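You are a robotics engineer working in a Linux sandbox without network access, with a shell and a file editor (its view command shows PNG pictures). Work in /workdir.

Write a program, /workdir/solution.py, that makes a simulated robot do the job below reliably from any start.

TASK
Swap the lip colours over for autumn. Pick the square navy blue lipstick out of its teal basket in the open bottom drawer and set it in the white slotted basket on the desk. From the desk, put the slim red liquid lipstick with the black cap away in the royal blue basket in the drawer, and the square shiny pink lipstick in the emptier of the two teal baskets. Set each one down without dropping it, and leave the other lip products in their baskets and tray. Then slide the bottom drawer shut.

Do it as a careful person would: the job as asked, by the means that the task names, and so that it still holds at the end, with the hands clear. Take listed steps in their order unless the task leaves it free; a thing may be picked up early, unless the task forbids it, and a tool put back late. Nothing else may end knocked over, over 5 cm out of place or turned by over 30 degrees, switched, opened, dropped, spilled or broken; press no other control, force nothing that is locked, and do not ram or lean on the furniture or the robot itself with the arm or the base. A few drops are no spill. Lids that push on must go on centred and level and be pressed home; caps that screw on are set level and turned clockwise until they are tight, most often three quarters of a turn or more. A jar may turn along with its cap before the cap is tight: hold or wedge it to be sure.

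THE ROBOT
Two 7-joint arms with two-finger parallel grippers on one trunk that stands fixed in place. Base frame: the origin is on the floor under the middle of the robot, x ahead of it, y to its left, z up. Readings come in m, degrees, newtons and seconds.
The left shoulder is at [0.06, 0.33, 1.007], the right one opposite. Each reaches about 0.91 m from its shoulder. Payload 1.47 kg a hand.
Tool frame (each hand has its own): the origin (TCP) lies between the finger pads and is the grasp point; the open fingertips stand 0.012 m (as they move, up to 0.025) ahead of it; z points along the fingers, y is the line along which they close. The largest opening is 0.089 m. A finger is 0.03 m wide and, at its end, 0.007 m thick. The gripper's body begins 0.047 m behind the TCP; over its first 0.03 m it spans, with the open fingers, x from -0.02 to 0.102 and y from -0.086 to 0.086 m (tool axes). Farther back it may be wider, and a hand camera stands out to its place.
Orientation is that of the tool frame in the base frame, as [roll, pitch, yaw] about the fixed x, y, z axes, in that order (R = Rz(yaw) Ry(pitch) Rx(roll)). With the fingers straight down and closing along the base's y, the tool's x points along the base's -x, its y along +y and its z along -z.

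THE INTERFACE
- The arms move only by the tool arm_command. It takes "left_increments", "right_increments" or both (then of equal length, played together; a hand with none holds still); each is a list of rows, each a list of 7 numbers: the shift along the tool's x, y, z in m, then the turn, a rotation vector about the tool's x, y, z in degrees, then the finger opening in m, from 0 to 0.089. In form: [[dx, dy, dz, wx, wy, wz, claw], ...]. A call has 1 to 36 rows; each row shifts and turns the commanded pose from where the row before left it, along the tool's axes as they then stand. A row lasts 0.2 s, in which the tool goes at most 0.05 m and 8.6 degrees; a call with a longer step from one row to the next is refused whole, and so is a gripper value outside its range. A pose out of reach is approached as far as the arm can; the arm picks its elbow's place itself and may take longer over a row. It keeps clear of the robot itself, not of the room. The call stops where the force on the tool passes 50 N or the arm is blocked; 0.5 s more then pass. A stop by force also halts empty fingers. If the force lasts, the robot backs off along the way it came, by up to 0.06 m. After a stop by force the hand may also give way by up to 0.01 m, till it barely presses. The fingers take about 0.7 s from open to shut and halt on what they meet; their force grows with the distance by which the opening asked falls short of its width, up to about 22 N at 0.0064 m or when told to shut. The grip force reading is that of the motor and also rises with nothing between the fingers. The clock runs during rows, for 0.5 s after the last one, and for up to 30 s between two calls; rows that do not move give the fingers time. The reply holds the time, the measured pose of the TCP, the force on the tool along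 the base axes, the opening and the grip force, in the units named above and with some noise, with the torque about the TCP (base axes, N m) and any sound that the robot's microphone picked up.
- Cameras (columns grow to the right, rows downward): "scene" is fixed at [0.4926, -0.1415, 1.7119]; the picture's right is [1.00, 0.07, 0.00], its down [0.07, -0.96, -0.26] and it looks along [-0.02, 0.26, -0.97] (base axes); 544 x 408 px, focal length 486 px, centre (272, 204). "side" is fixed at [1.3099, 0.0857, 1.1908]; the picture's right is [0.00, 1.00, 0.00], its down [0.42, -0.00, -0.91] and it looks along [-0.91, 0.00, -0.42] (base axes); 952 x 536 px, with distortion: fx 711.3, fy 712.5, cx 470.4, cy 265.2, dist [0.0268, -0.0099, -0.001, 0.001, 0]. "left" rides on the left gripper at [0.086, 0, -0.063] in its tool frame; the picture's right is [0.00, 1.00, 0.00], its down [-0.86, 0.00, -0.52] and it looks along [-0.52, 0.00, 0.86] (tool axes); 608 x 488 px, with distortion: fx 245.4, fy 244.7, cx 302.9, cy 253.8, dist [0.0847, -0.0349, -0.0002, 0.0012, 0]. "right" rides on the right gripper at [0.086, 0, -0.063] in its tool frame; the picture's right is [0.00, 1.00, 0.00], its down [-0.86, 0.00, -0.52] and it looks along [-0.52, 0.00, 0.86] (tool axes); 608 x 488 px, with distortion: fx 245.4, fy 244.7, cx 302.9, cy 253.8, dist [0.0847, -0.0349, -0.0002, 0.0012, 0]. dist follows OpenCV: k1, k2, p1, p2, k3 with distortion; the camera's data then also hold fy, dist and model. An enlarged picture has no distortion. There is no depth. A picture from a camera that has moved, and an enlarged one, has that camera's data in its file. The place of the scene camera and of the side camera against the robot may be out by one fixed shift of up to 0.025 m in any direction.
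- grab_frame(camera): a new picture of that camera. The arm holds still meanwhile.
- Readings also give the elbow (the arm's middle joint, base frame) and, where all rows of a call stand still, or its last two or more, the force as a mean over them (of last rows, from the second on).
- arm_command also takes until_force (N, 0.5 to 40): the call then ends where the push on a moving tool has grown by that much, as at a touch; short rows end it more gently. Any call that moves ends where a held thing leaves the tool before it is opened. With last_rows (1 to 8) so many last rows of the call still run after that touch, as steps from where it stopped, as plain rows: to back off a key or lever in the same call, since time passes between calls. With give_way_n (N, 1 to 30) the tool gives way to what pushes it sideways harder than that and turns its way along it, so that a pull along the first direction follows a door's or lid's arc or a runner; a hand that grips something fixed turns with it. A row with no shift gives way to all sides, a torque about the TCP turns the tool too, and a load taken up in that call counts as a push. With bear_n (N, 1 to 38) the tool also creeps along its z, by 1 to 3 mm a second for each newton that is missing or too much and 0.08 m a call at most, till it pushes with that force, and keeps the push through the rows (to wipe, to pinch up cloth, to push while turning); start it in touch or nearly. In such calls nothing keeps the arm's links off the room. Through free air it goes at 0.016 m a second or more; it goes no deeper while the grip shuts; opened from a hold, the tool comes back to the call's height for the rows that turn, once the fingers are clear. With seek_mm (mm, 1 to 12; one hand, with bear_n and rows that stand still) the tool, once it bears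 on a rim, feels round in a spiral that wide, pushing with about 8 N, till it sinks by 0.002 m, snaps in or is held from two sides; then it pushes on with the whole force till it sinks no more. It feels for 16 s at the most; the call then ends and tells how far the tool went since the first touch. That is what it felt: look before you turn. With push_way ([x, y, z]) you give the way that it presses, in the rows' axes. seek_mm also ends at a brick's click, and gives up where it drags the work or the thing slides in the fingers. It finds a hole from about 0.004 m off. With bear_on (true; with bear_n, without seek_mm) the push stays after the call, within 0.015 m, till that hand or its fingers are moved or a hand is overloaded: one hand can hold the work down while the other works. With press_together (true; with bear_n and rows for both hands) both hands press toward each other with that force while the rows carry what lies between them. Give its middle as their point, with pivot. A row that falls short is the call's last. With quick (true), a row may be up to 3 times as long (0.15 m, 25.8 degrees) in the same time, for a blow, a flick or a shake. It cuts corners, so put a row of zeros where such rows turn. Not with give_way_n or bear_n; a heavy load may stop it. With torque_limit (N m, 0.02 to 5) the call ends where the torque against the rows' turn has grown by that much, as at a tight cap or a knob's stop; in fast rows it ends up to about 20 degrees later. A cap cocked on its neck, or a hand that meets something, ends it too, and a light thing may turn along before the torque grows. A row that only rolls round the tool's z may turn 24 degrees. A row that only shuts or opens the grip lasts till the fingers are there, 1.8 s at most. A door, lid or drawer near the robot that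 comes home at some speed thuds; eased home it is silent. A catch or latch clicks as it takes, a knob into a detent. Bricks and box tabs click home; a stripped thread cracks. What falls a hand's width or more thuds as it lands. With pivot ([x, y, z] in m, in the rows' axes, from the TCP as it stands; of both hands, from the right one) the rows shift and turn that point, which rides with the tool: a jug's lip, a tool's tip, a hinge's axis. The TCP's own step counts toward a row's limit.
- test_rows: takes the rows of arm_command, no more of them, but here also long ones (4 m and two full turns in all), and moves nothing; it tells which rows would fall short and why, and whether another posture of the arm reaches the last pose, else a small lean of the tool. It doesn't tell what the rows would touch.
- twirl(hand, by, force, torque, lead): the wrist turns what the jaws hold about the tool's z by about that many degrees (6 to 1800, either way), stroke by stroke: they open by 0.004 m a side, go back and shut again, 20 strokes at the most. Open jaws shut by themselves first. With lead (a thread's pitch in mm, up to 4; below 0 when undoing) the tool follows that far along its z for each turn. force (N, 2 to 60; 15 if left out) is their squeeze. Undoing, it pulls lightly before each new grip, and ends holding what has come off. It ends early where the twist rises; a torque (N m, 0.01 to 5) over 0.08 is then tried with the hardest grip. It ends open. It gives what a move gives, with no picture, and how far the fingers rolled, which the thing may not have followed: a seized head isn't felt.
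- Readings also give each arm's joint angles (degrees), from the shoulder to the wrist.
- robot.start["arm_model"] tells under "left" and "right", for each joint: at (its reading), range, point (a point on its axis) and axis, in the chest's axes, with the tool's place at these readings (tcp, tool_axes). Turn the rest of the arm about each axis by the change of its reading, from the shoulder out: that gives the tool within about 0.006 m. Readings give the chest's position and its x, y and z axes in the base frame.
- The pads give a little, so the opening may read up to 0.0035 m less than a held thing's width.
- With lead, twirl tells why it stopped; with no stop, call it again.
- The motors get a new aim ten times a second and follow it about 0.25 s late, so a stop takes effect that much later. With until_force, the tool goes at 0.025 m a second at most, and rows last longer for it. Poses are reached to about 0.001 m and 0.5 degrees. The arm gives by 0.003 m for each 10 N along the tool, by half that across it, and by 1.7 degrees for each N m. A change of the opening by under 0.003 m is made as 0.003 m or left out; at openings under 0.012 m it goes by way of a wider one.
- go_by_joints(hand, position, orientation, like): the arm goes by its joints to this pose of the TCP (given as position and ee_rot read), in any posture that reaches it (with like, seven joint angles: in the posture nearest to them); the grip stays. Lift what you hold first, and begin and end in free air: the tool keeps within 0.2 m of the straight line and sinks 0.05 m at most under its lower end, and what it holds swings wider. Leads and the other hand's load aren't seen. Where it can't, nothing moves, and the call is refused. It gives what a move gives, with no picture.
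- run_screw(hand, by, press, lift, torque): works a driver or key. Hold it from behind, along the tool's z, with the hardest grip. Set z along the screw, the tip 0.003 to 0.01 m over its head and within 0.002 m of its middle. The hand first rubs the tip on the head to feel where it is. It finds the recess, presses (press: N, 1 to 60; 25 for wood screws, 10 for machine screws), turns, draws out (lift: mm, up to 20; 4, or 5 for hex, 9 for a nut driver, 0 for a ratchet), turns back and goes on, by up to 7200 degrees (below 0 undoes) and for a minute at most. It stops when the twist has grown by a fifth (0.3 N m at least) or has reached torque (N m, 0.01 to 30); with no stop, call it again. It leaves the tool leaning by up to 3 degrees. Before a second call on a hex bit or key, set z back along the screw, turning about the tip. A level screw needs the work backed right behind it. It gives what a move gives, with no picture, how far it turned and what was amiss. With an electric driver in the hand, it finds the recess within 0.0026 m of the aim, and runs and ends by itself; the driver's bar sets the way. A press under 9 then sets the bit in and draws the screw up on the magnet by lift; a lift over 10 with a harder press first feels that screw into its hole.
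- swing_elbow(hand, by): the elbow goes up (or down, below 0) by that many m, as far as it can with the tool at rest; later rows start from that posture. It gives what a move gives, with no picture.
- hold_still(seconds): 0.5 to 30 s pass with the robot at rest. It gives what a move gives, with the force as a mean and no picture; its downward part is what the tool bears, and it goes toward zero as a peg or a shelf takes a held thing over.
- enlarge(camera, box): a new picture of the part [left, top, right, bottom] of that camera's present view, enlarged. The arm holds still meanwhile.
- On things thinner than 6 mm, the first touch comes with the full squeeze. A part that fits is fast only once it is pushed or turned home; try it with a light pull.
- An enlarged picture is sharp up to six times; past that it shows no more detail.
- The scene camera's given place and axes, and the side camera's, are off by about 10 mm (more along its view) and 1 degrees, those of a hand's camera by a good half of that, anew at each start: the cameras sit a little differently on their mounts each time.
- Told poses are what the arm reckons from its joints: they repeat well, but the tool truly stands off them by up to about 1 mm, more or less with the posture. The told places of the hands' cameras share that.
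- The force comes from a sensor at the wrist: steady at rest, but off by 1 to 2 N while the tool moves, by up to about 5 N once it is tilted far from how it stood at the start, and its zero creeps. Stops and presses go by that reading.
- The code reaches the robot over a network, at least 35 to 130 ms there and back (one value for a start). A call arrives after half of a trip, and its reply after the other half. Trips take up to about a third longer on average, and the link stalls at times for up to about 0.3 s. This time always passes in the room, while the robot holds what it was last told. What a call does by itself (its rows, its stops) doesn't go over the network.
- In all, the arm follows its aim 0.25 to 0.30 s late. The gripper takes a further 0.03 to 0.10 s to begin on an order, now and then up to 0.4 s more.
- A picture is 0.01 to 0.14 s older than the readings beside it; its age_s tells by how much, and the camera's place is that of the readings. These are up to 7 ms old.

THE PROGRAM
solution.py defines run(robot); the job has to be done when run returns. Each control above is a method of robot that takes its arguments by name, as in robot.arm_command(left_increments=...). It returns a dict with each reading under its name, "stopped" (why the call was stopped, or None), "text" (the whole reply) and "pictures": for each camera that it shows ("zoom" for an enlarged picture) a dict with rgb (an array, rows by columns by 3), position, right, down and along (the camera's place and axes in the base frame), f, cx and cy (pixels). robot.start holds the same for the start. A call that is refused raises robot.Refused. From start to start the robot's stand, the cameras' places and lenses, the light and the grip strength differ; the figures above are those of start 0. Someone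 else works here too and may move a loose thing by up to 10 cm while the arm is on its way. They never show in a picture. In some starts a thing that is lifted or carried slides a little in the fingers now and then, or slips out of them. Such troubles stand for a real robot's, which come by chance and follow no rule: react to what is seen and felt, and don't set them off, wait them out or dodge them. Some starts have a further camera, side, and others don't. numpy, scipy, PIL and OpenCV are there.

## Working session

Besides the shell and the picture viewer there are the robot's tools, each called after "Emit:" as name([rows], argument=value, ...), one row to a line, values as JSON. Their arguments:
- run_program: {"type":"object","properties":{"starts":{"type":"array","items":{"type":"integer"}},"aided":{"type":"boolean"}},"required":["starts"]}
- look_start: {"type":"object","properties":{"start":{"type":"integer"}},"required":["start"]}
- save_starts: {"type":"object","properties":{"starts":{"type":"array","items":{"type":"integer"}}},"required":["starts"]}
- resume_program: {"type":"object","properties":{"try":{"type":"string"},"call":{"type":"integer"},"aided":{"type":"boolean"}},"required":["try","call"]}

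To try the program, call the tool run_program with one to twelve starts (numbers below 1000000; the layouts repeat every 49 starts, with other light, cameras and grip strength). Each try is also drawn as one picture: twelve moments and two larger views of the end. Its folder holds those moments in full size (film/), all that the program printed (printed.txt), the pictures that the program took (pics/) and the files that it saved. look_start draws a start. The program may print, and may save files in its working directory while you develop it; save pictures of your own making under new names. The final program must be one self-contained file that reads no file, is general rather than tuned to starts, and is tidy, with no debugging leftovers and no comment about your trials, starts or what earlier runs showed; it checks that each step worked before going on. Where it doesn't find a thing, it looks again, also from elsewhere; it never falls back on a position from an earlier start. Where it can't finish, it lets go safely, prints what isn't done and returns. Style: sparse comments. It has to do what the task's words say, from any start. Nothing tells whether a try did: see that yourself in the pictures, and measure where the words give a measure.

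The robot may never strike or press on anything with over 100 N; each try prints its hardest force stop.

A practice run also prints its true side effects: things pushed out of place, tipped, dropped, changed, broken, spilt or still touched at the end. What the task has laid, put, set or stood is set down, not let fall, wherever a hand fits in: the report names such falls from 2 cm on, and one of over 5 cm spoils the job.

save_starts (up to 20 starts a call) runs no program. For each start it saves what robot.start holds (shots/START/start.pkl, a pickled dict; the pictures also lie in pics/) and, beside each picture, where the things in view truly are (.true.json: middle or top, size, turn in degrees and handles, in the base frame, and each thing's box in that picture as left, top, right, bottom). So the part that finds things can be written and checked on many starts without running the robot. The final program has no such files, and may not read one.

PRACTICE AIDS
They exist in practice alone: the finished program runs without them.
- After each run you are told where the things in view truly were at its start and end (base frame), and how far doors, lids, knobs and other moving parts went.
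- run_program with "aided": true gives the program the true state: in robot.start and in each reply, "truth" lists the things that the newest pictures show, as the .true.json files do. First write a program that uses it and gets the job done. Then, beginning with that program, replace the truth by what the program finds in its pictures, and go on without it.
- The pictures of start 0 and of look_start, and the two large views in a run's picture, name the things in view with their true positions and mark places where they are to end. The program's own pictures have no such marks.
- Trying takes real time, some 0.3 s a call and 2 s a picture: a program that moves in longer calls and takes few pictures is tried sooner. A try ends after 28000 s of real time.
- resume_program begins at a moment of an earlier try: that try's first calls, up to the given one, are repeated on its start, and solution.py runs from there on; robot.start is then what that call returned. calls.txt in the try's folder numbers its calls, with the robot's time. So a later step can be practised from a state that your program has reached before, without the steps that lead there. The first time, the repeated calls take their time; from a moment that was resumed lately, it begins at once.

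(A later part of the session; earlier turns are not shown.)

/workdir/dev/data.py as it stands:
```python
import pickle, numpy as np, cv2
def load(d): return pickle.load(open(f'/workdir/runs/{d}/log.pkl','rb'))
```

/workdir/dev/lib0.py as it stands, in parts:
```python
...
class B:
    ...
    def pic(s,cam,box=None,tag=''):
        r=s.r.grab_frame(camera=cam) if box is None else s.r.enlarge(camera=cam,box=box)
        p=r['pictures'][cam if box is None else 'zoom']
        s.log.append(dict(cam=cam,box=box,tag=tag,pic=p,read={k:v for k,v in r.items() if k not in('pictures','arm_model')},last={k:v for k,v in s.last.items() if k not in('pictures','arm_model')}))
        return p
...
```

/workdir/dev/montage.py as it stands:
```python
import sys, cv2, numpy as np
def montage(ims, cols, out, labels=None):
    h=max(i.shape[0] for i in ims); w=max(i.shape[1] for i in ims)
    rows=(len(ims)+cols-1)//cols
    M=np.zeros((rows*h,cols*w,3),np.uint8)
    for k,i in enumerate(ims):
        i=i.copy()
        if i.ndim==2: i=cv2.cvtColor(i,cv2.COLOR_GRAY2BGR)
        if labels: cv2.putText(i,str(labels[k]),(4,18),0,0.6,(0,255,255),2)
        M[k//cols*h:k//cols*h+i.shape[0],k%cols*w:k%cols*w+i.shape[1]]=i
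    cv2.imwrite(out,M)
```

View /workdir/dev/m0.png

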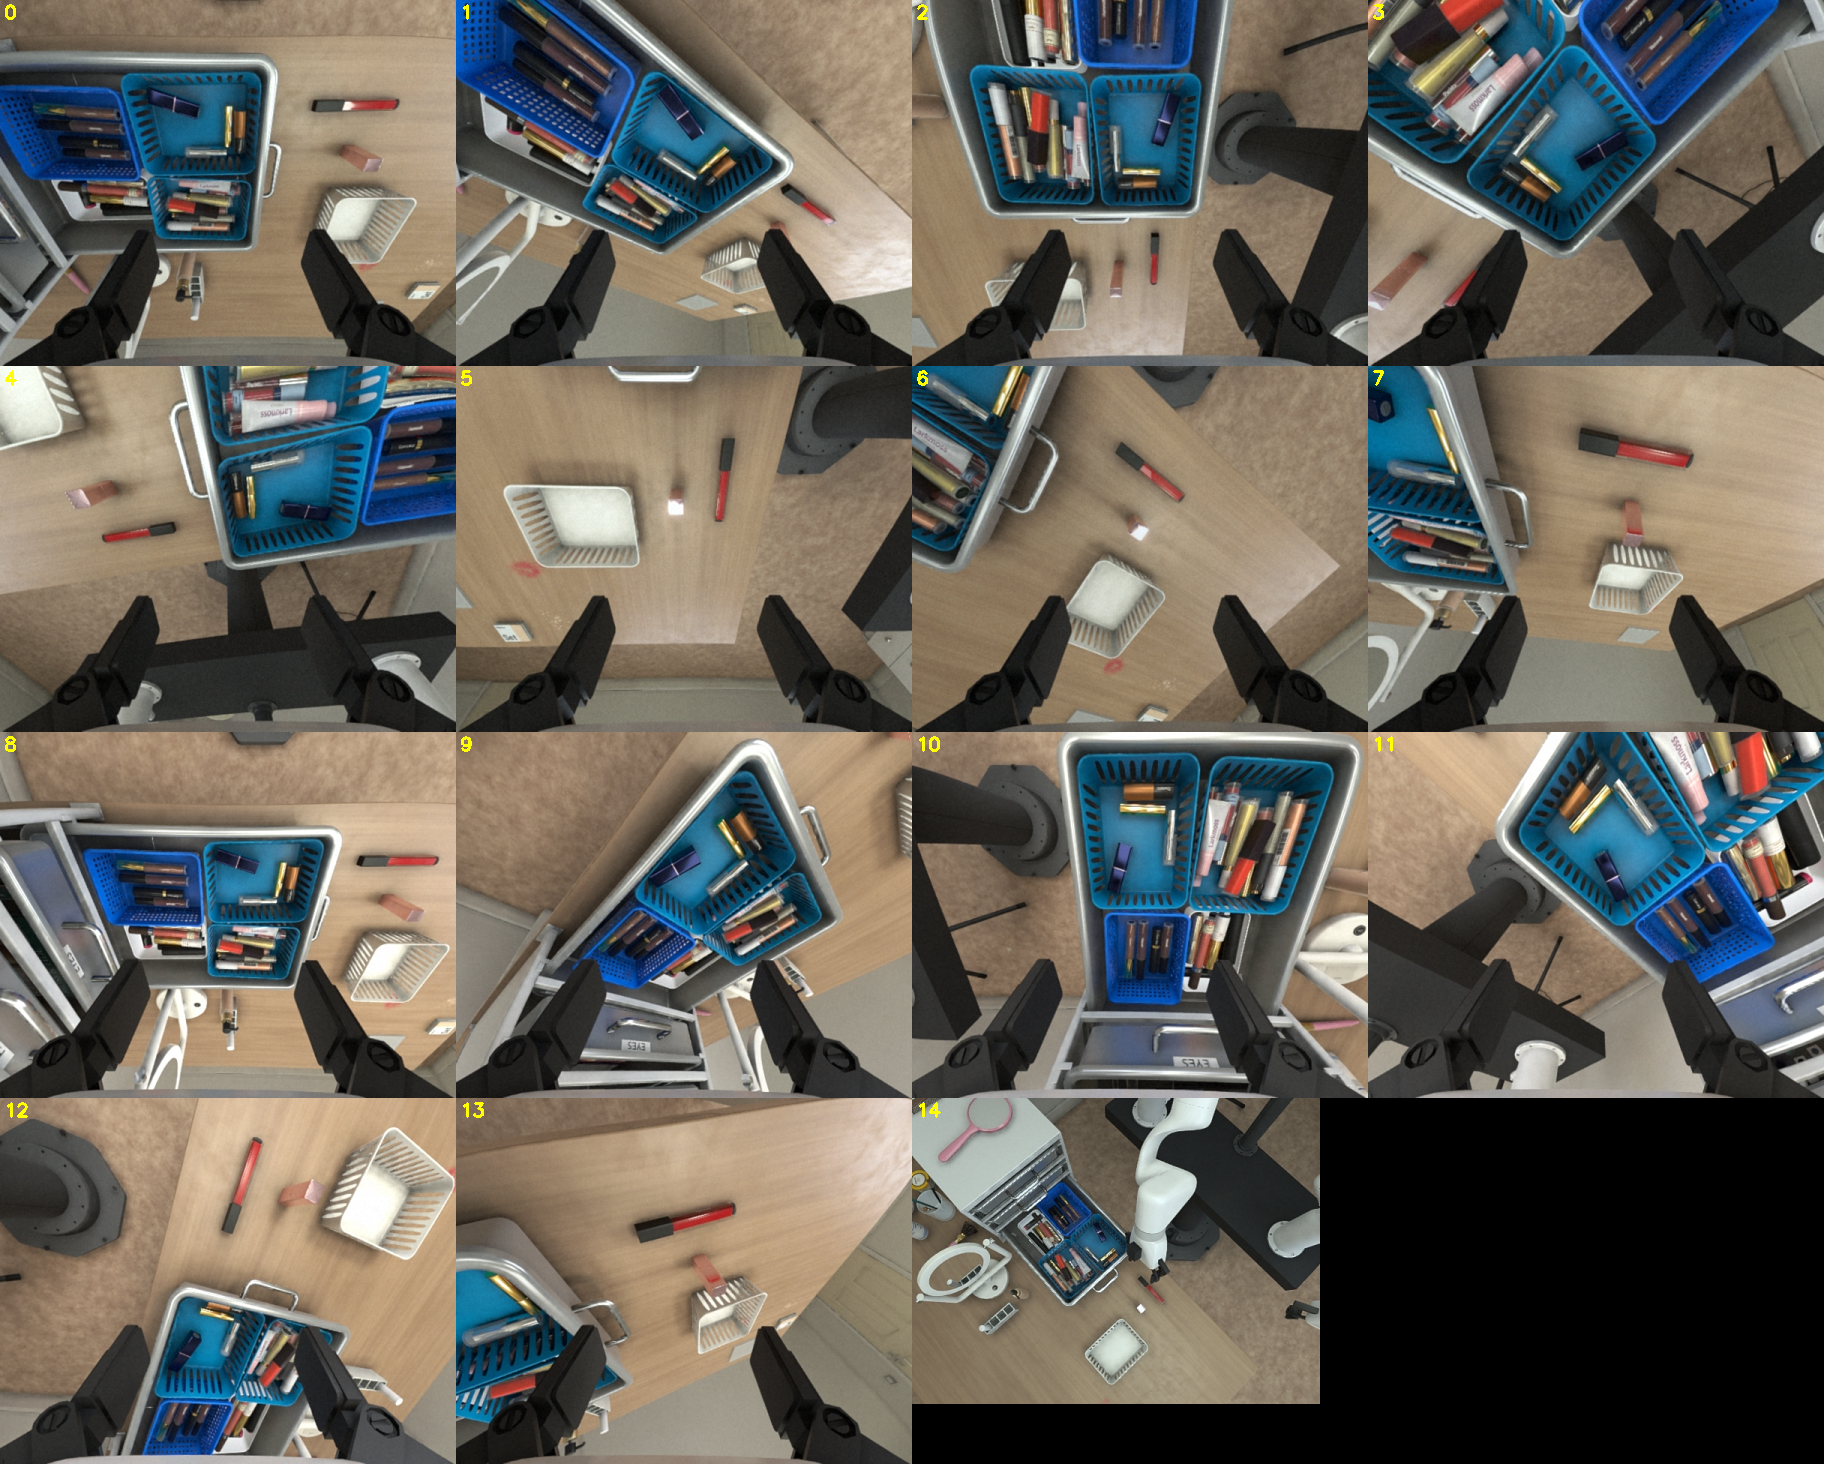

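```bash
cd /workdir; cat > dev/cal.py <<'E'
import numpy as np, cv2, itertools, time
from scipy.spatial.transform import Rotation as Rot
from scipy.optimize import least_squares
class View:
    def __init__(s,pic,mount=None):
        s.rgb=pic['rgb']
        s.p0=np.array(pic['position'],float)
        u,_,vt=np.linalg.svd(np.array([pic['right'],pic['down'],pic['along']],float).T)
        s.R0=u@vt
        s.f=np.array([pic['f'],pic.get('fy',pic['f'])]); s.c=np.array([pic['cx'],pic['cy']])
        s.dist=np.array(pic.get('dist',np.zeros(5)),float)
        s.mount(np.zeros(6) if mount is None else mount)
    def mount(s,m):
        s.p=s.p0+s.R0@m[:3]; s.R=s.R0@Rot.from_rotvec(m[3:]).as_matrix()
    def project(s,P):
        q=(P-s.p)@s.R
        z=np.maximum(q[...,2],1e-3)
        x,y=np.clip(q[...,0]/z,-1.7,1.7),np.clip(q[...,1]/z,-1.7,1.7)
        r2=np.minimum(x*x+y*y,2.9); k1,k2,p1,p2,k3=s.dist
        g=1+r2*(k1+r2*(k2+r2*k3))
        return np.stack([x*g+2*p1*x*y+p2*(r2+2*x*x),y*g+p1*(r2+2*y*y)+2*p2*x*y],-1)*s.f+s.c+OFF
    def sample(s,P,img=None):
        uv=s.project(P).astype(np.float32)
        return cv2.remap(s.rgb if img is None else img,uv[...,0],uv[...,1],cv2.INTER_LINEAR)
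OFF=0.0
def grid(c,half,res,z):
    xs=np.arange(-half[0],half[0],res)+c[0]; ys=np.arange(-half[1],half[1],res)+c[1]
    X,Y=np.meshgrid(xs,ys[::-1]); return np.stack([X,Y,np.full_like(X,z)],-1)
def features(v,c,z):
    G=grid(c,(0.22,0.34),0.0006,z)
    uv=v.project(G)
    ok=((uv[...,0]>4)&(uv[...,0]<v.rgb.shape[1]-4)&(uv[...,1]>4)&(uv[...,1]<300)).astype(np.uint8)
    im=cv2.remap(v.rgb,uv[...,0].astype(np.float32),uv[...,1].astype(np.float32),cv2.INTER_CUBIC)
    g=np.sqrt(im.astype(np.float32).mean(-1)/255)*255
    k,d=cv2.SIFT_create(2500,contrastThreshold=0.02).detectAndCompute(g.astype(np.uint8),cv2.erode(ok,np.ones((9,9))))
    pt=np.array([a.pt for a in k])
    P=np.c_[G[0,0,0]+pt[:,0]*0.0006,G[0,0,1]-pt[:,1]*0.0006,np.full(len(pt),z)]
    r=(P-v.p)@v.R; r/=np.linalg.norm(r,axis=1,keepdims=True)
    d=np.sqrt(d/d.sum(1,keepdims=True))
    return r,d,np.array([a.angle for a in k])
def gap(pa,ra,pb,rb):
    n=np.cross(ra,rb); nn=np.maximum(np.linalg.norm(n,axis=-1),1e-6); b=pb-pa
    ta=(np.cross(b,rb)*n).sum(-1)/nn**2; tb=(np.cross(b,ra)*n).sum(-1)/nn**2
    return (b*n).sum(-1)/nn, ta,tb,(pa+ra*ta[...,None]+pb+rb*tb[...,None])/2
def calibrate(views,c,z):
    F=[features(v,c,z) for v in views]
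    A=[]
    for i,j in itertools.combinations(range(len(views)),2):
        S=F[i][1]@F[j][1].T
        da=np.abs((F[i][2][:,None]-F[j][2][None]+180)%360-180)
        S[da>30]=0
        a=np.arange(len(S)); b=S.argmax(1); best=S[a,b]; mutual=S.argmax(0)[b]==a
        S[a,b]=0; ok=mutual&(np.sqrt(np.maximum(1-best,0))<0.8*np.sqrt(np.maximum(1-S.max(1),0)))
        a,b=a[ok],b[ok]
        g,ta,tb,P=gap(views[i].p,F[i][0][a]@views[i].R.T,views[j].p,F[j][0][b]@views[j].R.T)
        ok=(np.abs(g)<0.03)&(np.abs(P[:,2]-z)<0.12)
        A.append(np.c_[np.full(ok.sum(),i),np.full(ok.sum(),j),F[i][0][a[ok]],F[j][0][b[ok]]])
    A=np.vstack(A); I,J=A[:,0].astype(int),A[:,1].astype(int)
    def meet(m):
        for v in views: v.mount(m)
        p=np.array([v.p for v in views]); R=np.array([v.R for v in views])
        return gap(p[I],np.einsum('nij,nj->ni',R[I],A[:,2:5]),p[J],np.einsum('nij,nj->ni',R[J],A[:,5:8]))
    def res(m):
        g,ta,tb,_=meet(m); return g/np.hypot(ta,tb)*245
    m=np.zeros(6)
    for sc in (6,2,0.7,0.4):
        r=least_squares(lambda m:np.r_[res(m)/sc,m[:3]/0.006,m[3:]/0.012],m,loss='cauchy',x_scale=[0.001]*3+[0.003]*3); m=r.x
    e=res(m); ok=np.abs(e)<0.7
    cov=np.linalg.inv(r.jac.T@r.jac)
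    return m,meet(m)[3][ok],len(e),ok.sum(),np.median(np.abs(e)),np.sqrt(np.diag(cov))
if __name__=='__main__':
    from data import *
    np.set_printoptions(precision=2,suppress=True,linewidth=150)
    out={}
    for s in (0,1,2,3,11,7):
        L=load(f'005_start{s}')
        for h,sub in (('left',range(8)),('left',[0,2,4]),('left',[1,3,5,6,7]),('right',range(6)),('right',[0,2,4]),('right',[1,3,5])):
            V=[View(e['pic']) for e in L['log'] if e['cam']==h]; V=[V[k] for k in sub]
            t=time.time()
            m,P,n,k,md,sd=calibrate(V,L['D']+[-0.02,0.14,0],0.745)
            out.setdefault((s,h),m)
            print(s,h,len(V),m[:3]*1000,np.degrees(m[3:]),n,k,round(md,2),sd[:3]*1000,round(time.time()-t,1))
    pickle.dump(out,open('/workdir/dev/mounts.pkl','wb'))
E
cd dev; python3 cal.py
```

```text
0 left 8 [ 0.8  -1.75  5.42] [-0.6   0.28  0.42] 858 466 0.57 [0.34 0.47 0.45] 3.9
0 left 3 [1.82 4.36 1.76] [-0.39  0.09  0.68] 163 92 0.54 [1.16 3.95 3.69] 1.4
0 left 5 [ 1.63 -2.75  4.74] [-0.76  0.24  0.23] 152 72 0.92 [0.97 0.92 1.11] 1.9
0 right 6 [-3.01  0.57  5.16] [0.35 0.24 0.05] 342 189 0.6 [0.53 1.07 0.87] 1.6
0 right 3 [-4.19 -0.06  0.06] [-0.14  0.47 -0.09] 80 45 0.51 [1.95 2.8  4.7 ] 0.8
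0 right 3 [-3.23 -0.62 -2.72] [ 0.14 -0.08  0.48] 30 15 0.7 [2.04 5.81 5.65] 0.8
1 left 8 [ 2.31 -0.08  1.87] [ 0.71  0.18 -0.39] 822 450 0.53 [0.32 0.45 0.43] 3.6
1 left 3 [2.6  0.17 2.27] [ 0.7   0.16 -0.5 ] 164 89 0.48 [0.75 3.17 2.97] 1.2
1 left 5 [2.   0.37 2.42] [ 0.7   0.19 -0.17] 122 55 0.88 [1.17 1.38 1.83] 1.7
1 right 6 [1.57 4.93 7.91] [-0.07  0.42 -0.01] 574 380 0.38 [0.37 0.66 0.56] 2.8
1 right 3 [0.77 6.63 1.47] [-0.21  0.56 -0.19] 112 85 0.27 [1.72 2.91 5.49] 1.3
1 right 3 [1.47 1.04 1.31] [-0.09  0.2   0.06] 60 32 0.49 [0.96 4.64 4.29] 1.2
2 left 8 [-0.35  0.25  9.44] [-0.44  0.23  0.41] 857 461 0.58 [0.35 0.55 0.44] 4.0
2 left 3 [-2.04 -1.5  10.83] [-0.51  0.57  0.18] 145 75 0.67 [0.87 3.35 3.2 ] 1.5
2 left 5 [2.69 2.32 6.1 ] [-0.55 -0.35  0.43] 158 73 0.82 [1.24 0.81 1.04] 2.1
2 right 6 [-0.46 -0.28 -2.97] [-0.05  0.15  0.5 ] 520 322 0.44 [0.42 0.76 0.7 ] 2.7
2 right 3 [-2.23 -1.51 -5.58] [-0.34  0.48  0.43] 102 70 0.38 [2.48 4.28 8.91] 1.3
2 right 3 [-0.33 -4.49 -3.87] [-0.5   0.08  0.47] 58 30 0.64 [1.33 8.52 7.9 ] 1.0
3 left 8 [ 3.62 -3.42 -0.67] [-0.86  0.13  0.45] 705 403 0.53 [0.34 0.5  0.5 ] 2.4
3 left 3 [ 4.55 -2.67  0.6 ] [-0.63 -0.02  0.49] 120 63 0.64 [0.95 3.49 2.92] 0.8
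3 left 5 [ 4.36 -5.91 -0.67] [-1.37  0.02  0.27] 112 55 0.71 [0.89 1.66 1.52] 1.2
3 right 6 [-0.55  3.25 -2.44] [-0.02  0.37  0.29] 473 306 0.42 [0.41 0.74 0.72] 1.7
3 right 3 [-1.33  1.69  0.4 ] [-0.19  0.52  0.35] 77 54 0.4 [2.09 3.   5.37] 0.7
3 right 3 [ 1.5  -0.96 -2.22] [ 0.1  -0.21  0.28] 51 33 0.27 [1.73 5.82 5.69] 0.8
11 left 8 [1.38 3.25 0.91] [ 0.55  0.47 -0.33] 920 525 0.54 [0.3  0.44 0.44] 2.6
11 left 3 [1.67 4.96 2.5 ] [ 0.86  0.48 -0.44] 159 109 0.45 [0.78 2.83 2.82] 1.0
11 left 5 [ 1.91  4.4  -1.69] [ 0.39  0.36 -0.23] 176 92 0.65 [0.78 0.9  1.4 ] 1.5
11 right 6 [-2.58  0.71 -3.86] [ 0.49 -0.34 -0.04] 346 216 0.41 [0.56 0.99 0.77] 1.4
11 right 3 [-7.79 -4.01  0.21] [-0.35  0.69 -0.14] 74 50 0.43 [1.68 3.63 5.1 ] 0.7
11 right 3 [-2.07  3.33  3.65] [ 0.46  0.04 -0.81] 29 13 0.76 [2.07 7.25 6.6 ] 0.8
7 left 8 [-2.4   0.62 -5.01] [0.05 0.41 0.15] 773 369 0.79 [0.4  0.61 0.54] 2.8
7 left 3 [-4.68 -0.03 -0.65] [ 0.12  1.1  -0.66] 118 59 0.7 [1.26 3.86 3.21] 0.8
7 left 5 [-0.38  2.52 -8.06] [0.1  0.05 0.11] 146 60 1.03 [0.96 1.07 1.07] 1.2
7 right 6 [ 4.35  2.78 -4.43] [-0.11 -0.36 -0.43] 495 286 0.5 [0.54 0.95 0.75] 1.7
7 right 3 [ 3.16  2.67 -1.86] [ 0.14 -0.18 -0.12] 87 51 0.39 [1.76 3.12 5.02] 0.7
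7 right 3 [3.2  3.03 2.29] [-0.92 -0.12  0.34] 55 35 0.44 [1.26 5.71 5.39] 0.7
```

```bash
cd /workdir; python3 -c "
import sys,glob; sys.path.insert(0,'dev')
from montage import *
from data import *
L=load('005_start0')
def crop(k,x,y,w=200,h=150,s=3): return cv2.resize(L['log'][k]['pic']['rgb'][y:y+h,x:x+w,::-1],None,fx=s,fy=s,interpolation=cv2.INTER_CUBIC)
montage([crop(0,140,80),crop(5,80,290),crop(5,230,80),crop(7,260,60),crop(7,260,170),crop(2,230,60)],3,'dev/m0.png')
"
```

```text
(no output)
```

View /workdir/dev/m0.png

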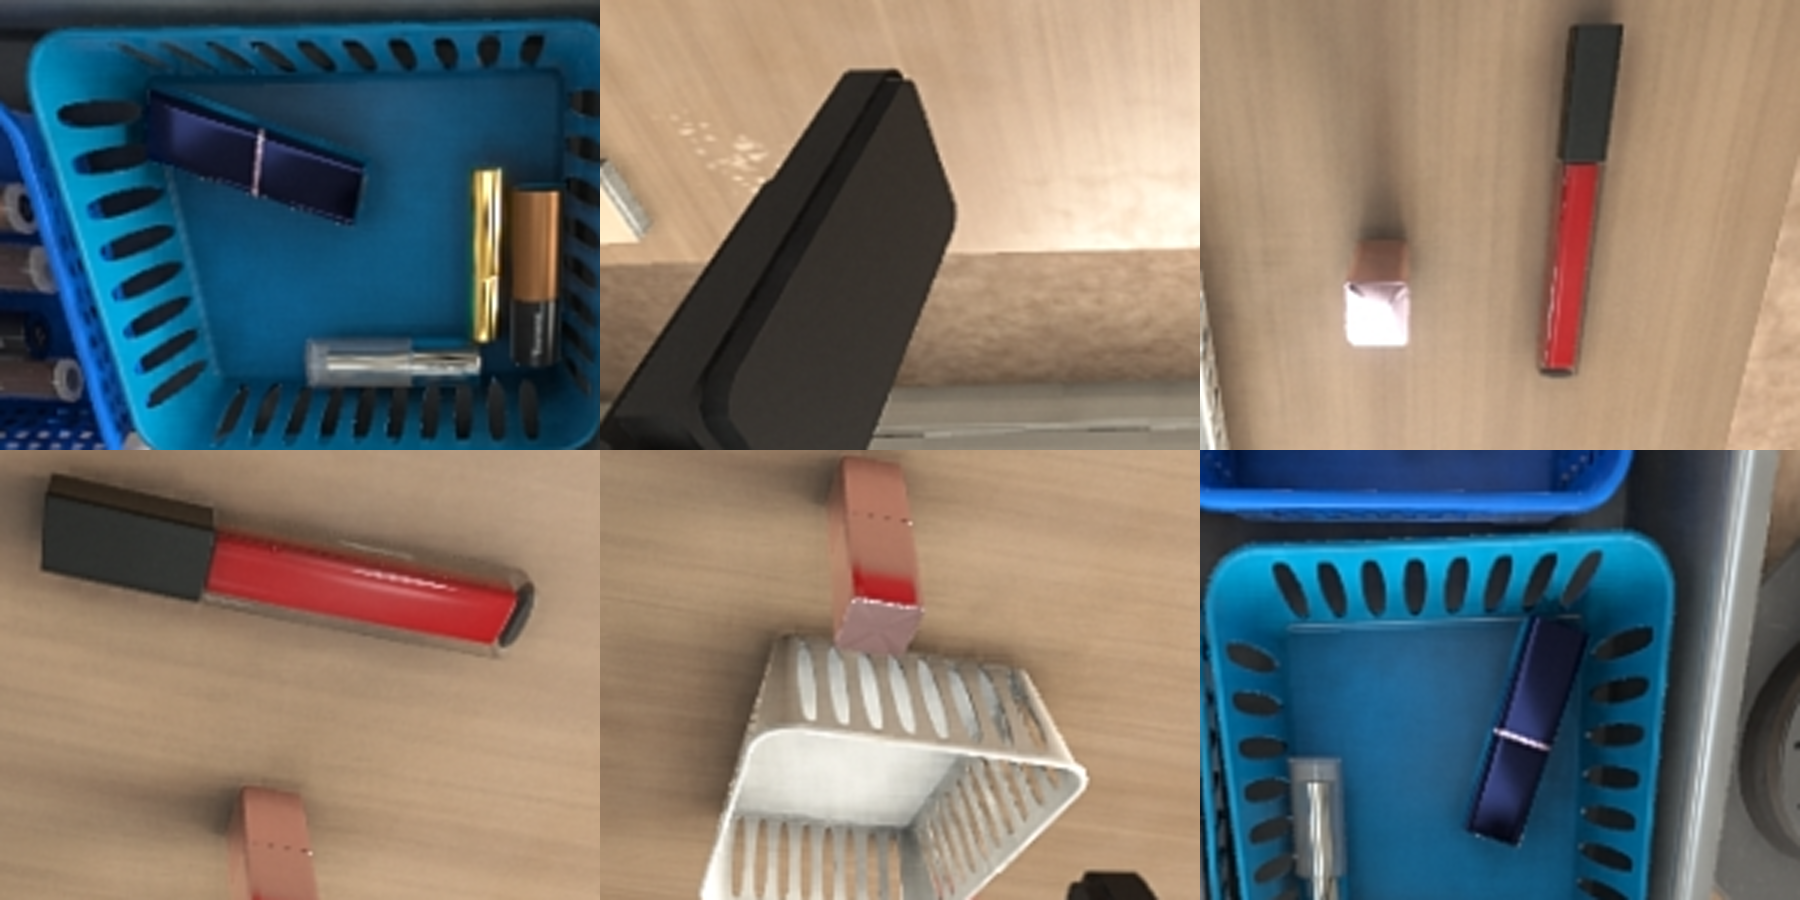

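```bash
cd /workdir/dev; cat > cal2.py <<'E'
from cal import *
import cal
from data import *
def rpy(a): return Rot.from_euler('xyz',a,degrees=True).as_matrix()
def rz(a): return Rot.from_euler('z',a).as_matrix()
def rim(hx,hy,r,n=10):
    P=[];N=[]
    for k in range(4):
        a,b=(hx,hy) if k%2==0 else (hy,hx)
        R=rz(k*np.pi/2)
        for t in np.linspace(-1,1,n)*(b-r-0.004):
            P.append(R@[a,t,0]);N.append(R@[1,0,0])
    return np.array(P),np.array(N)
def finger(g,d):
    tip=0.055*np.sqrt(1-((g/2-0.009)/0.055)**2)-0.030
    P=[];T=[];N=[]
    for s in (1,-1):
        for z in np.linspace(-0.010,-0.004,4): P.append([0.015,s*(g/2+0.007+d[0]),tip+z]);N.append([0,s,0]);T.append([0,0,1])
        for x in np.linspace(-0.009,0.009,7): P.append([x,s*g/2,tip+d[1]]);N.append([0,0,1]);T.append([1,0,0])
        for z in np.linspace(-0.03,-0.006,7): P.append([-0.015+d[2],s*g/2,tip+z]);N.append([-1,0,0]);T.append([0,0,1])
        for y in np.linspace(0.003,0.005,3): P.append([0.015+d[3],s*(g/2+y),tip]);N.append([1,0,0]);T.append([0,1,0])
    return np.array(P),np.array(N,float),np.array(T,float)
def seek(v,img,P,N,T,reach,least):
    uv=v.project(P); t=v.project(P+T*1e-3)-uv; t/=np.linalg.norm(t,axis=1,keepdims=True)
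    n=t[:,::-1]*[1,-1]; n*=np.sign(((v.project(P+N*1e-3)-uv)*n).sum(1))[:,None]
    s=np.arange(-reach-1,reach+1.01,0.25)
    prof=0
    for o in (-1,0,1):
        q=(uv[:,None]+s[None,:,None]*n[:,None]+o*t[:,None]).astype(np.float32)
        prof=prof+cv2.remap(img,q[...,0],q[...,1],cv2.INTER_LINEAR)/3
    d=prof[:,:-8]-prof[:,8:]; s=s[4:-4]
    k=(d*(1-0.3*(s/reach)**2)).argmax(1); top=d[np.arange(len(d)),k]
    w=np.maximum(d-0.6*top[:,None],0)*(np.abs(s[None]-s[k][:,None])<1.6)
    off=(w*s).sum(1)/np.maximum(w.sum(1),1e-6)
    ok=(top>least)&(uv[:,0]>8)&(uv[:,0]<v.rgb.shape[1]-8)&(uv[:,1]>8)&(uv[:,1]<v.rgb.shape[0]-8)
    return uv+off[:,None]*n,n,ok
def prep(L,h,sub=None):
    E=[e for e in L['log'] if e['cam']==h]
    if sub: E=[E[k] for k in sub]
    V=[]
    for e in E:
        v=View(e['pic']); v.tp=np.array(e['last'][h+'_position']); v.tR=rpy(e['last'][h+'_ee_rot']); v.g=e['last'][h+'_finger_gap']
        f=v.rgb.astype(np.float32)
        v.im={'teal':f[...,1]-f[...,0],'blue':f[...,2]-f[...,1],'dark':-np.log(f.mean(-1)+20)*60}
        V.append(v)
    Rm=Rot.from_matrix([v.tR.T@v.R0 for v in V]).mean().as_matrix(); tm=np.median([v.tR.T@(v.p0-v.tp) for v in V],0)
    for v in V: v.tR=v.R0@Rm.T; v.tp=v.p0-v.tR@tm
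    return V
def fit(V,D,wf,size=np.array([0.0625,0.0795,0.0595,0.0785]),fd=np.zeros(4),free=False):
    x=np.r_[np.zeros(6),0.782,D[0]-0.068,D[1]+0.1,0,D[0]+0.06,D[1]+0.1,0,D[0]-0.057,D[1]-0.064,0,size,fd]
    kinds=['teal','teal','blue']
    def model(x,b):
        P,N=rim(*(x[16:18] if b<2 else x[18:20]),0.014); R=rz(x[9+3*b])
        return P@R.T+[x[7+3*b],x[8+3*b],x[6]],N@R.T
    for reach,sc in ((16,4),(10,2),(5,1),(3,0.5),(2.5,0.4)):
        obs=[]
        for v in V:
            v.mount(x[:6])
            for b in range(3):
                P,N=model(x,b); q,n,ok=seek(v,v.im[kinds[b]],P,N,np.cross([0,0,1],N),reach,10)
                d=v.p-P; ok&=((d*N).sum(1)<0.2*d[:,2])&(q[:,1]<295)
                obs.append((v,b,q,n,ok))
            if wf:
                P,N,T=finger(v.g,x[20:24]); q,n,ok=seek(v,v.im['dark'],P@v.tR.T+v.tp,N@v.tR.T,T@v.tR.T,reach*1.5,15)
                obs.append((v,3,q,n,ok))
        def res(y):
            y=np.r_[y,x[len(y):]]
            for v in V: v.mount(y[:6])
            M=[model(y,b)[0] for b in range(3)]; Fm=finger(V[0].g,y[20:24])[0]
            return np.concatenate([((v.project(M[b][ok] if b<3 else Fm[ok]@v.tR.T+v.tp)-q[ok])*n[ok]).sum(1)*(1 if b<3 else wf) for v,b,q,n,ok in obs])
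        nf=16 if not free or reach>4 else 24
        r=least_squares(lambda y:np.r_[res(y)/sc,y[:3]/0.006,y[3:6]/0.012,y[20:]/0.01],x[:nf],loss='cauchy',x_scale=0.001,max_nfev=15); x[:nf]=r.x
    e=res(x)
    return x,len(e),np.median(np.abs(e))
if __name__=='__main__':
    np.set_printoptions(precision=1,suppress=True,linewidth=190)
    import sys
    for cal.OFF in (0,-0.5):
      for s in (0,1,2,3,11,7):
        L=load(f'005_start{s}'); D=L['D']
        for h in ('left','right'):
            x,n,md=fit(prep(L,h),D,0.5,free=True)
            print(s,h[0],x[:3]*1000,np.round(np.degrees(x[3:6]),2).tolist(),'z',round(x[6]*1000,1),(x[[7,8,10,11,13,14]]-np.tile(D[:2],3))*1000,np.degrees(x[[9,12,15]]),x[16:]*1000,n,round(md,2))
E
python3 cal2.py
```

```text
0 l [0.2 0.  5.4] [-0.34, 0.4, 0.6] z 783.8 [-67.9 100.7  62.7  96.5 -56.5 -62.1] [ 1.  -2.7 -1. ] [62.3 79.1 59.3 77.7  0.4 -1.2  0.4 -1.5] 645 0.08
0 r [-3.4  1.4  4. ] [0.46, 0.28, -0.11] z 781.7 [-68.  100.8  63.7  96.8 -56.3 -63.4] [ 1.1 -2.4 -0.9] [62.8 79.7 60.2 78.9  0.5 -1.1  0.9 -1.1] 482 0.13
1 l [2.5 0.8 1.2] [0.82, 0.12, -0.34] z 784.0 [-68.  100.6  63.3  96.4 -56.6 -72.8] [ 1.1 -2.6 -1. ] [62.6 79.6 59.8 69.7  0.6 -2.7  0.8 -2.6] 640 0.09
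1 r [0.9 5.8 7.8] [0.12, 0.48, 0.06] z 784.1 [-67.6  99.8  63.8  95.6 -56.1 -64.4] [ 1.1 -2.6 -1. ] [62.6 79.6 59.7 78.7  0.3 -2.3  0.  -2.8] 488 0.08
2 l [-2.   1.5 10.7] [-0.15, 0.53, 0.63] z 782.7 [-67.4 101.8  61.9  97.9 -55.6 -58.7] [ 1.2 -2.4 -0.8] [61.7 78.5 58.6 77.4  0.1  0.6 -0.3 -0.3] 637 0.08
2 r [ 0.2  2.  -4.9] [0.23, -0.02, 0.38] z 783.5 [-68.   99.9  62.5  95.7 -56.7 -63.7] [ 1.  -2.5 -0.8] [62.4 79.  59.5 78.8  0.2 -1.   0.  -1.5] 508 0.09
3 l [ 4.  -2.2 -2.5] [-0.7, 0.06, 0.47] z 782.3 [-67.5 101.3  63.5  97.2 -56.1 -62.7] [ 1.  -2.6 -1. ] [62.5 79.4 59.7 78.5  0.4 -1.2  0.7 -1.4] 653 0.12
3 r [ 0.4  4.7 -4.2] [0.11, 0.14, 0.22] z 783.7 [-68.3 100.3  62.7  96.6 -56.4 -63.5] [ 1.2 -2.4 -0.8] [62.5 79.3 59.7 78.6  0.7 -2.3  0.8 -2. ] 505 0.11
11 l [1.5 4.4 0.2] [0.66, 0.45, -0.26] z 783.7 [-68.5  99.7  62.6  95.3 -57.1 -65.7] [ 1.  -2.6 -1. ] [62.5 79.5 59.6 77.3  0.8 -1.5  0.9 -1.1] 645 0.07
11 r [-3.8  0.9 -5.4] [0.43, -0.17, -0.0] z 784.0 [-67.7 100.7  64.7  96.5 -56.2 -64.6] [ 1.  -2.6 -1. ] [63.2 80.3 60.4 79.4  0.9 -4.9  1.5 -4.5] 488 0.11
7 l [-3.6  1.2 -5. ] [0.12, 0.66, 0.06] z 783.6 [-68.3 100.5  62.7  96.5 -56.6 -62.7] [ 1.1 -2.5 -1. ] [62.5 79.4 59.6 78.1  0.5 -1.8  0.8 -1.7] 680 0.09
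7 r [ 3.   2.2 -3.9] [-0.13, -0.09, -0.47] z 782.5 [-68.4 100.1  63.1  96.2 -56.7 -64.2] [ 1.1 -2.4 -0.9] [62.7 79.9 60.  78.8  0.6 -1.9  0.7 -1.7] 506 0.1
0 l [0.1 0.1 5.5] [-0.23, 0.34, 0.6] z 783.8 [-68.  100.6  62.7  96.4 -56.5 -62.1] [ 1.  -2.7 -1. ] [62.3 79.1 59.3 77.7  0.4 -1.1  0.3 -1.5] 646 0.08
0 r [-3.4  1.3  3.7] [0.53, 0.19, -0.09] z 781.9 [-68.  100.8  63.7  96.8 -56.4 -63.4] [ 1.  -2.5 -1. ] [62.9 79.7 60.2 79.   0.6 -1.3  0.9 -1.2] 481 0.12
1 l [2.4 0.9 1.2] [0.91, 0.05, -0.34] z 784.2 [-68.1 100.6  63.3  96.4 -56.7 -75.9] [ 1.1 -2.6 -1. ] [62.6 79.6 59.8 66.7  0.6 -2.6  0.7 -2.7] 638 0.08
1 r [0.9 5.8 7.4] [0.19, 0.39, 0.07] z 784.3 [-67.6  99.9  63.8  95.5 -56.2 -64.5] [ 1.  -2.7 -1. ] [62.6 79.6 59.7 78.8  0.4 -2.7  0.1 -3. ] 487 0.09
2 l [-2.   1.4 10.8] [-0.08, 0.45, 0.63] z 783.0 [-67.5 101.8  61.8  97.9 -55.8 -58.7] [ 1.2 -2.4 -0.9] [61.7 78.5 58.6 77.4  0.   0.7 -0.3 -0.3] 637 0.08
2 r [ 0.2  1.9 -5.3] [0.27, -0.11, 0.4] z 783.8 [-67.9  99.9  62.5  95.5 -56.7 -63.8] [ 0.9 -2.5 -0.8] [62.5 79.1 59.5 78.9  0.3 -1.4  0.2 -1.7] 505 0.1
3 l [ 3.9 -2.1 -2.4] [-0.6, -0.01, 0.46] z 782.4 [-67.6 101.4  63.5  97.2 -56.1 -62.7] [ 1.  -2.6 -1. ] [62.5 79.4 59.7 78.6  0.3 -1.1  0.6 -1.4] 654 0.12
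3 r [ 0.4  4.9 -4.7] [0.2, 0.04, 0.24] z 784.0 [-68.2 100.4  62.8  96.5 -56.4 -63.6] [ 1.2 -2.4 -0.9] [62.6 79.4 59.8 78.8  0.7 -2.8  0.9 -2.4] 503 0.11
11 l [1.4 4.4 0.3] [0.74, 0.37, -0.27] z 783.9 [-68.5  99.7  62.6  95.4 -57.2 -69.3] [ 1.  -2.6 -1. ] [62.5 79.5 59.6 73.8  0.8 -1.4  0.8 -1.1] 645 0.07
11 r [-3.8  0.8 -5.6] [0.49, -0.26, 0.01] z 784.2 [-67.6 100.8  64.6  96.4 -56.2 -64.6] [ 0.9 -2.7 -1.1] [63.2 80.4 60.4 79.5  0.9 -5.1  1.6 -4.6] 478 0.1
7 l [-3.6  0.8 -4.5] [0.15, 0.57, 0.05] z 783.6 [-68.3 100.5  62.6  96.5 -56.7 -62.6] [ 1.1 -2.5 -1. ] [62.5 79.4 59.5 78.1  0.5 -1.2  0.8 -1.2] 680 0.09
7 r [ 2.9  2.3 -4.4] [-0.06, -0.17, -0.46] z 782.8 [-68.3 100.2  63.2  96.1 -56.7 -64.3] [ 1.1 -2.5 -0.9] [62.8 80.  60.1 79.   0.7 -2.3  0.8 -2.1] 505 0.09/workdir/dev/cal2.py:24: RuntimeWarning: invalid value encountered in divide
  uv=v.project(P); t=v.project(P+T*1e-3)-uv; t/=np.linalg.norm(t,axis=1,keepdims=True)
```

```bash
cd /workdir/dev; cat > t1.py <<'E'
from cal2 import *
import warnings; warnings.simplefilter('ignore')
np.set_printoptions(precision=1,suppress=True,linewidth=190)
fd=np.array([0.5,-1.7,0.6,-1.7])/1000
mounts={}
for name,wf,off,subs in (('nofinger',0,-0.5,(None,None)),('finger',0.5,-0.5,(None,None)),('finger0',0.5,0,(None,None)),('nofinger3',0,-0.5,([0,2,4],[0,2,3])),('finger3',0.5,-0.5,([0,2,4],[0,2,3]))):
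    cal.OFF=off
    E=[];M=[]
    for s in (0,1,2,3,11,7):
        L=load(f'005_start{s}'); D=L['D']
        for h,sub in zip(('left','right'),subs):
            x,n,md=fit(prep(L,h,sub),D,wf,fd=fd)
            E.append(np.r_[(x[[7,8,13,14]]-np.tile(D[:2],2))*1000-[-68,100.3,-56.7,-63.8],x[6]*1000-783.5]); M.append(x[:6])
            if name=='finger': mounts[s,h]=x[:6]
    E=np.array(E); M=np.array(M)
    if name=='nofinger': M0=M
    print(name,'mean',E.mean(0),'sd',E.std(0),'max',np.abs(E).max(0),'dmount',np.abs(M-M0)[:,:3].max(0)*1000)
pickle.dump(mounts,open('mounts.pkl','wb'))
E
python3 t1.py
```

```text
nofinger mean [ 0.   0.2  0.4  0.5 -0.4] sd [0.4 0.5 0.8 0.4 1. ] max [0.9 1.3 2.8 1.2 2.4] dmount [0. 0. 0.]
finger mean [ 0.   0.2  0.2  0.5 -0.1] sd [0.3 0.6 0.4 0.9 0.4] max [0.6 1.5 1.2 2.8 0.7] dmount [1.5 2.1 1.7]
finger0 mean [ 0.   0.2  0.3  0.5 -0.3] sd [0.4 0.6 0.5 0.9 0.4] max [0.7 1.5 1.5 2.9 1. ] dmount [1.6 2.2 1.6]
nofinger3 mean [ 0.2  0.1  0.7  0.4 -0.2] sd [0.5 0.6 1.4 0.5 2.3] max [1.3 1.1 4.  1.2 4.3] dmount [1.3 1.9 3.4]
finger3 mean [ 0.1  0.2  0.5  0.5 -0.1] sd [0.4 0.5 0.7 0.7 0.5] max [0.9 1.2 2.4 1.7 1. ] dmount [1.3 2.1 1.7]
```

```bash
cd /workdir/dev; cat > wire.py <<'E'
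from cal2 import *
from montage import montage
import sys
cal.OFF=-0.5
mounts=pickle.load(open('mounts.pkl','rb'))
def views(s):
    L=load(f'005_start{s}'); V=[]
    for h in ('left','right'):
        for v in prep(L,h): v.mount(mounts[s,h]); V.append(v)
    return V,L['D']*[1,1,0]
def ortho(v,D,box,z,res=0.0005):
    xs=np.arange(box[0],box[1],res); ys=np.arange(box[3],box[2],-res)
    X,Y=np.meshgrid(xs,ys); im=v.sample(np.stack([X,Y,np.full_like(X,z)],-1)+D)[...,::-1].copy()
    for x in np.arange(np.ceil(box[0]/0.02)*0.02,box[1],0.02):
        u=int(round((x-box[0])/res)); cv2.line(im,(u,0),(u,im.shape[0]),(0,255,0),1); cv2.putText(im,f'{x*1000:.0f}',(u+1,im.shape[0]-4),0,0.35,(0,0,255))
    for y in np.arange(np.ceil(box[2]/0.02)*0.02,box[3],0.02):
        u=int(round((box[3]-y)/res)); cv2.line(im,(0,u),(im.shape[1],u),(0,255,0),1); cv2.putText(im,f'{y*1000:.0f}',(1,u-2),0,0.35,(0,0,255))
    return im
if __name__=='__main__':
    V,D=views(1)
    montage([ortho(V[k],D,(-0.16,0.16,-0.16,0.24),0.797,0.00052) for k in (0,2,4,8,10,12)],3,'m0.png',[str(np.round(V[k].p-D,3)) for k in (0,2,4,8,10,12)])
E
python3 wire.py
```

```text
(no output)
```

View /workdir/dev/m0.png

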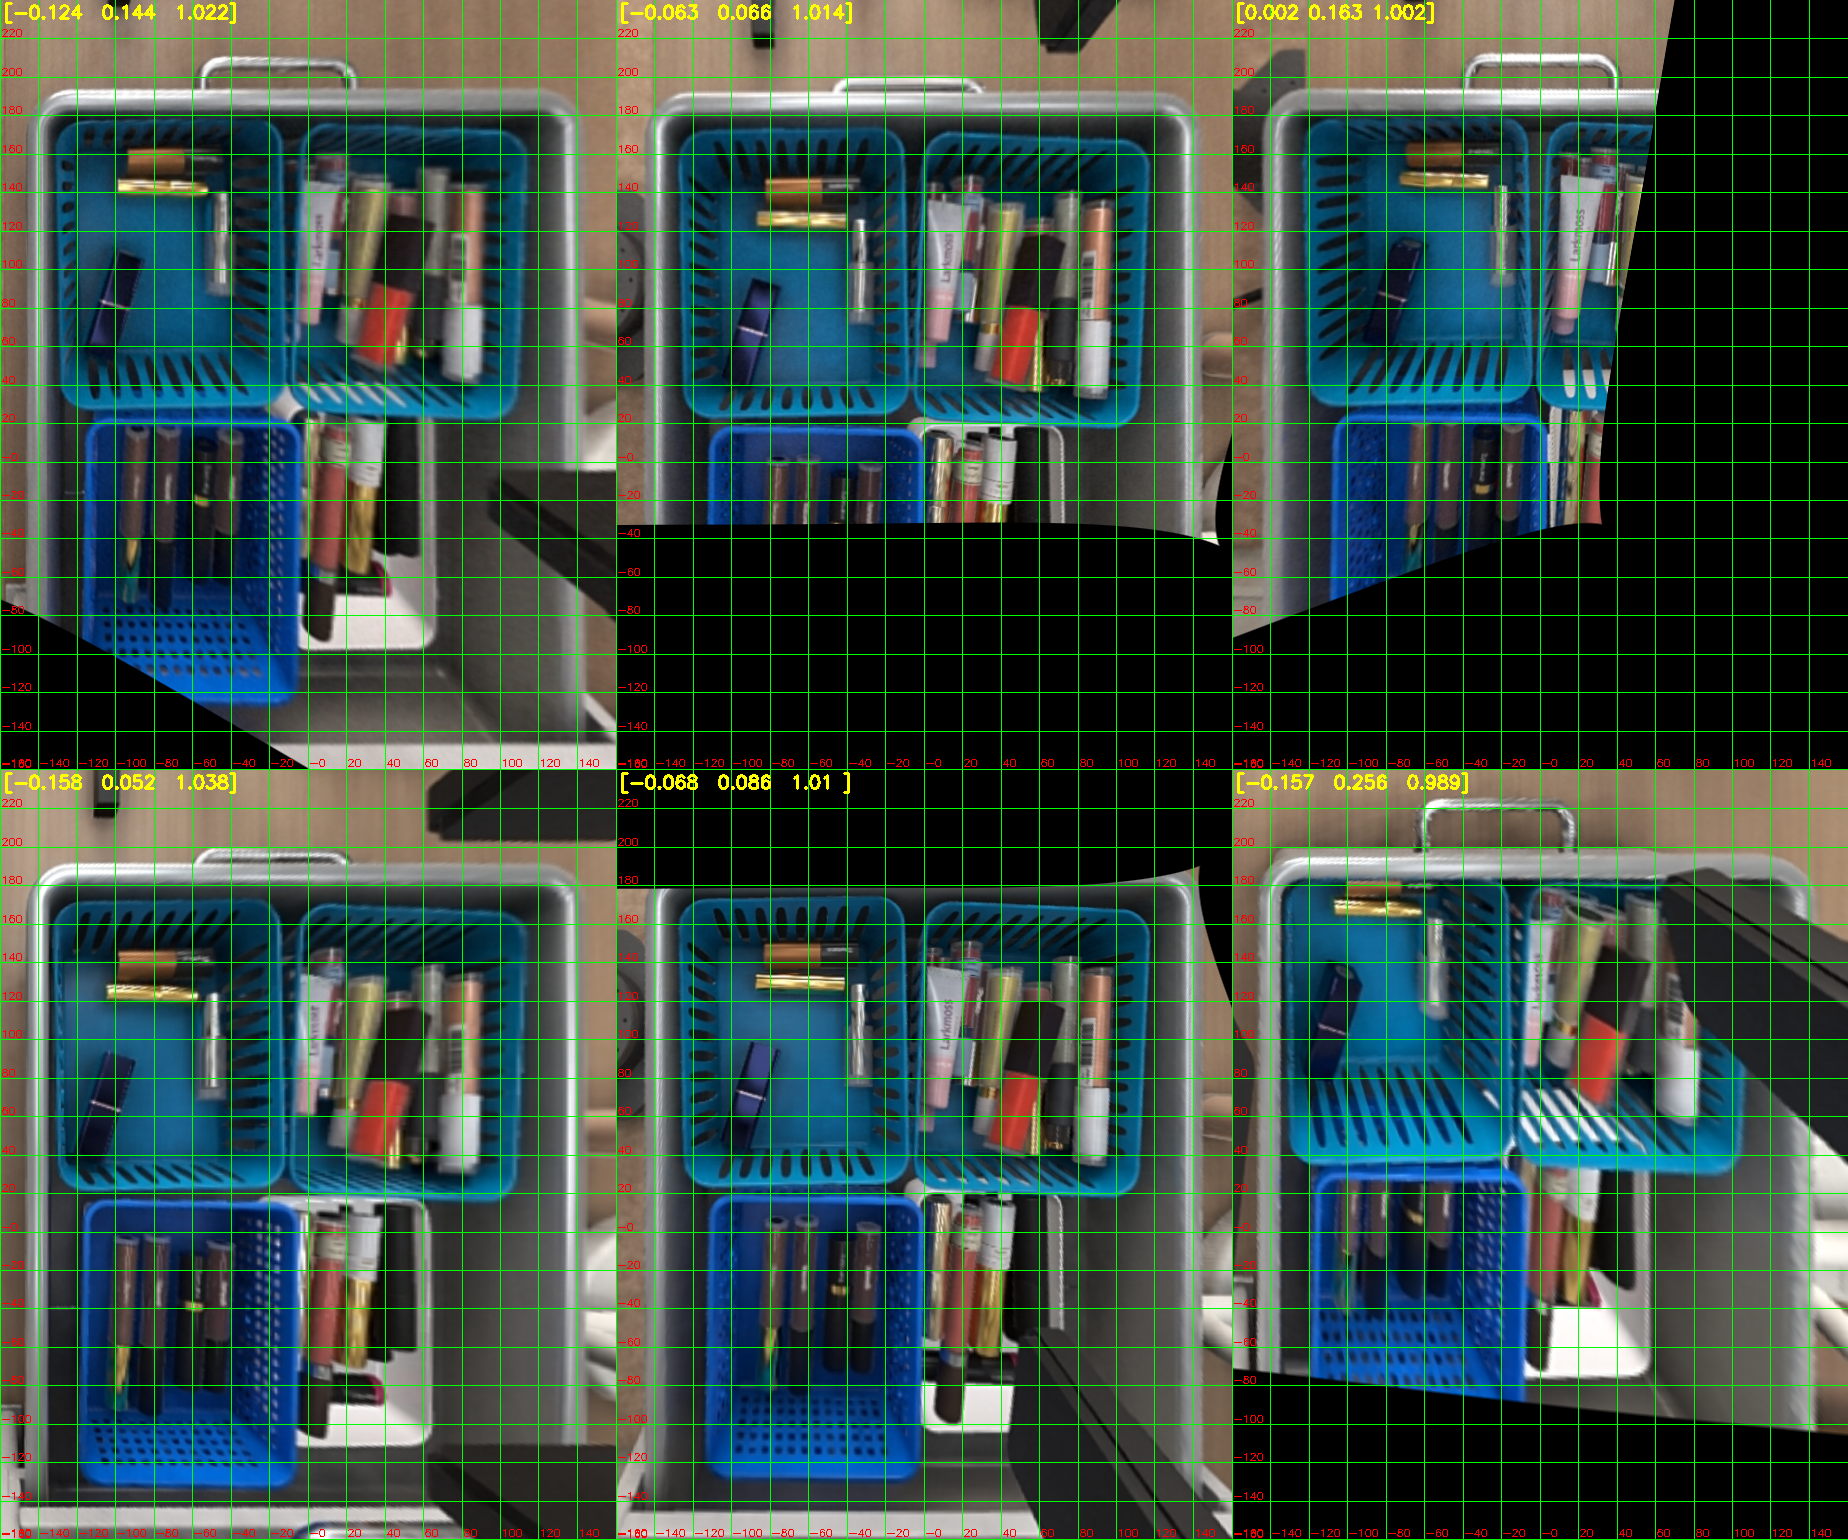

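```bash
cd /workdir/dev; cat > wire2.py <<'E'
from wire import *
V,D=views(1)
def box(c,h):
    s=np.array([[i,j,k] for i in(-1,1) for j in(-1,1) for k in(-1,1)])
    return [(c+s[a]*h,c+s[b]*h) for a in range(8) for b in range(a) if np.abs(s[a]-s[b]).sum()==2]
def bx(x0,x1,y0,y1,z0,z1): return box(np.array([x0+x1,y0+y1,z0+z1])/2,np.array([x1-x0,y1-y0,z1-z0])/2)
W=bx(-0.163,0.163,-0.135,-0.135,0.72,1.02)+bx(-0.163,0.163,-0.135,-0.135,0.807,0.817)+bx(-0.047,0.047,-0.135,-0.099,0.858,0.858)+bx(-0.047,0.047,-0.135,-0.099,0.954,0.954)+bx(-0.146,0.146,-0.126,-0.126,0.888,0.888)+bx(-0.146,0.146,-0.2,0.194,0.792,0.792)+bx(-0.047,0.047,0.194,0.221,0.762,0.762)
def draw(v,D,W,s=1.5):
    im=cv2.resize(v.rgb[...,::-1],None,fx=s,fy=s,interpolation=cv2.INTER_CUBIC)
    for a,b in W:
        P=np.linspace(a,b,30)+D; uv=(v.project(P)+0.5)*s-0.5; ok=((P-v.p)@v.R)[:,2]>0.04
        if ok.sum()>1: cv2.polylines(im,[(uv[ok]*16).astype(np.int32)],False,(0,0,255),1,cv2.LINE_AA,4)
    return im
if __name__=='__main__':
    st=pickle.load(open('../shots/1/start.pkl','rb'))
    vs=View(st['pictures']['right'],mounts[1,'right'])
    montage([draw(v,D,W,1.4) for v in (V[8],V[9],V[10],vs)],2,'m0.png')
E
python3 wire2.py
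```

```text
(no output)
```

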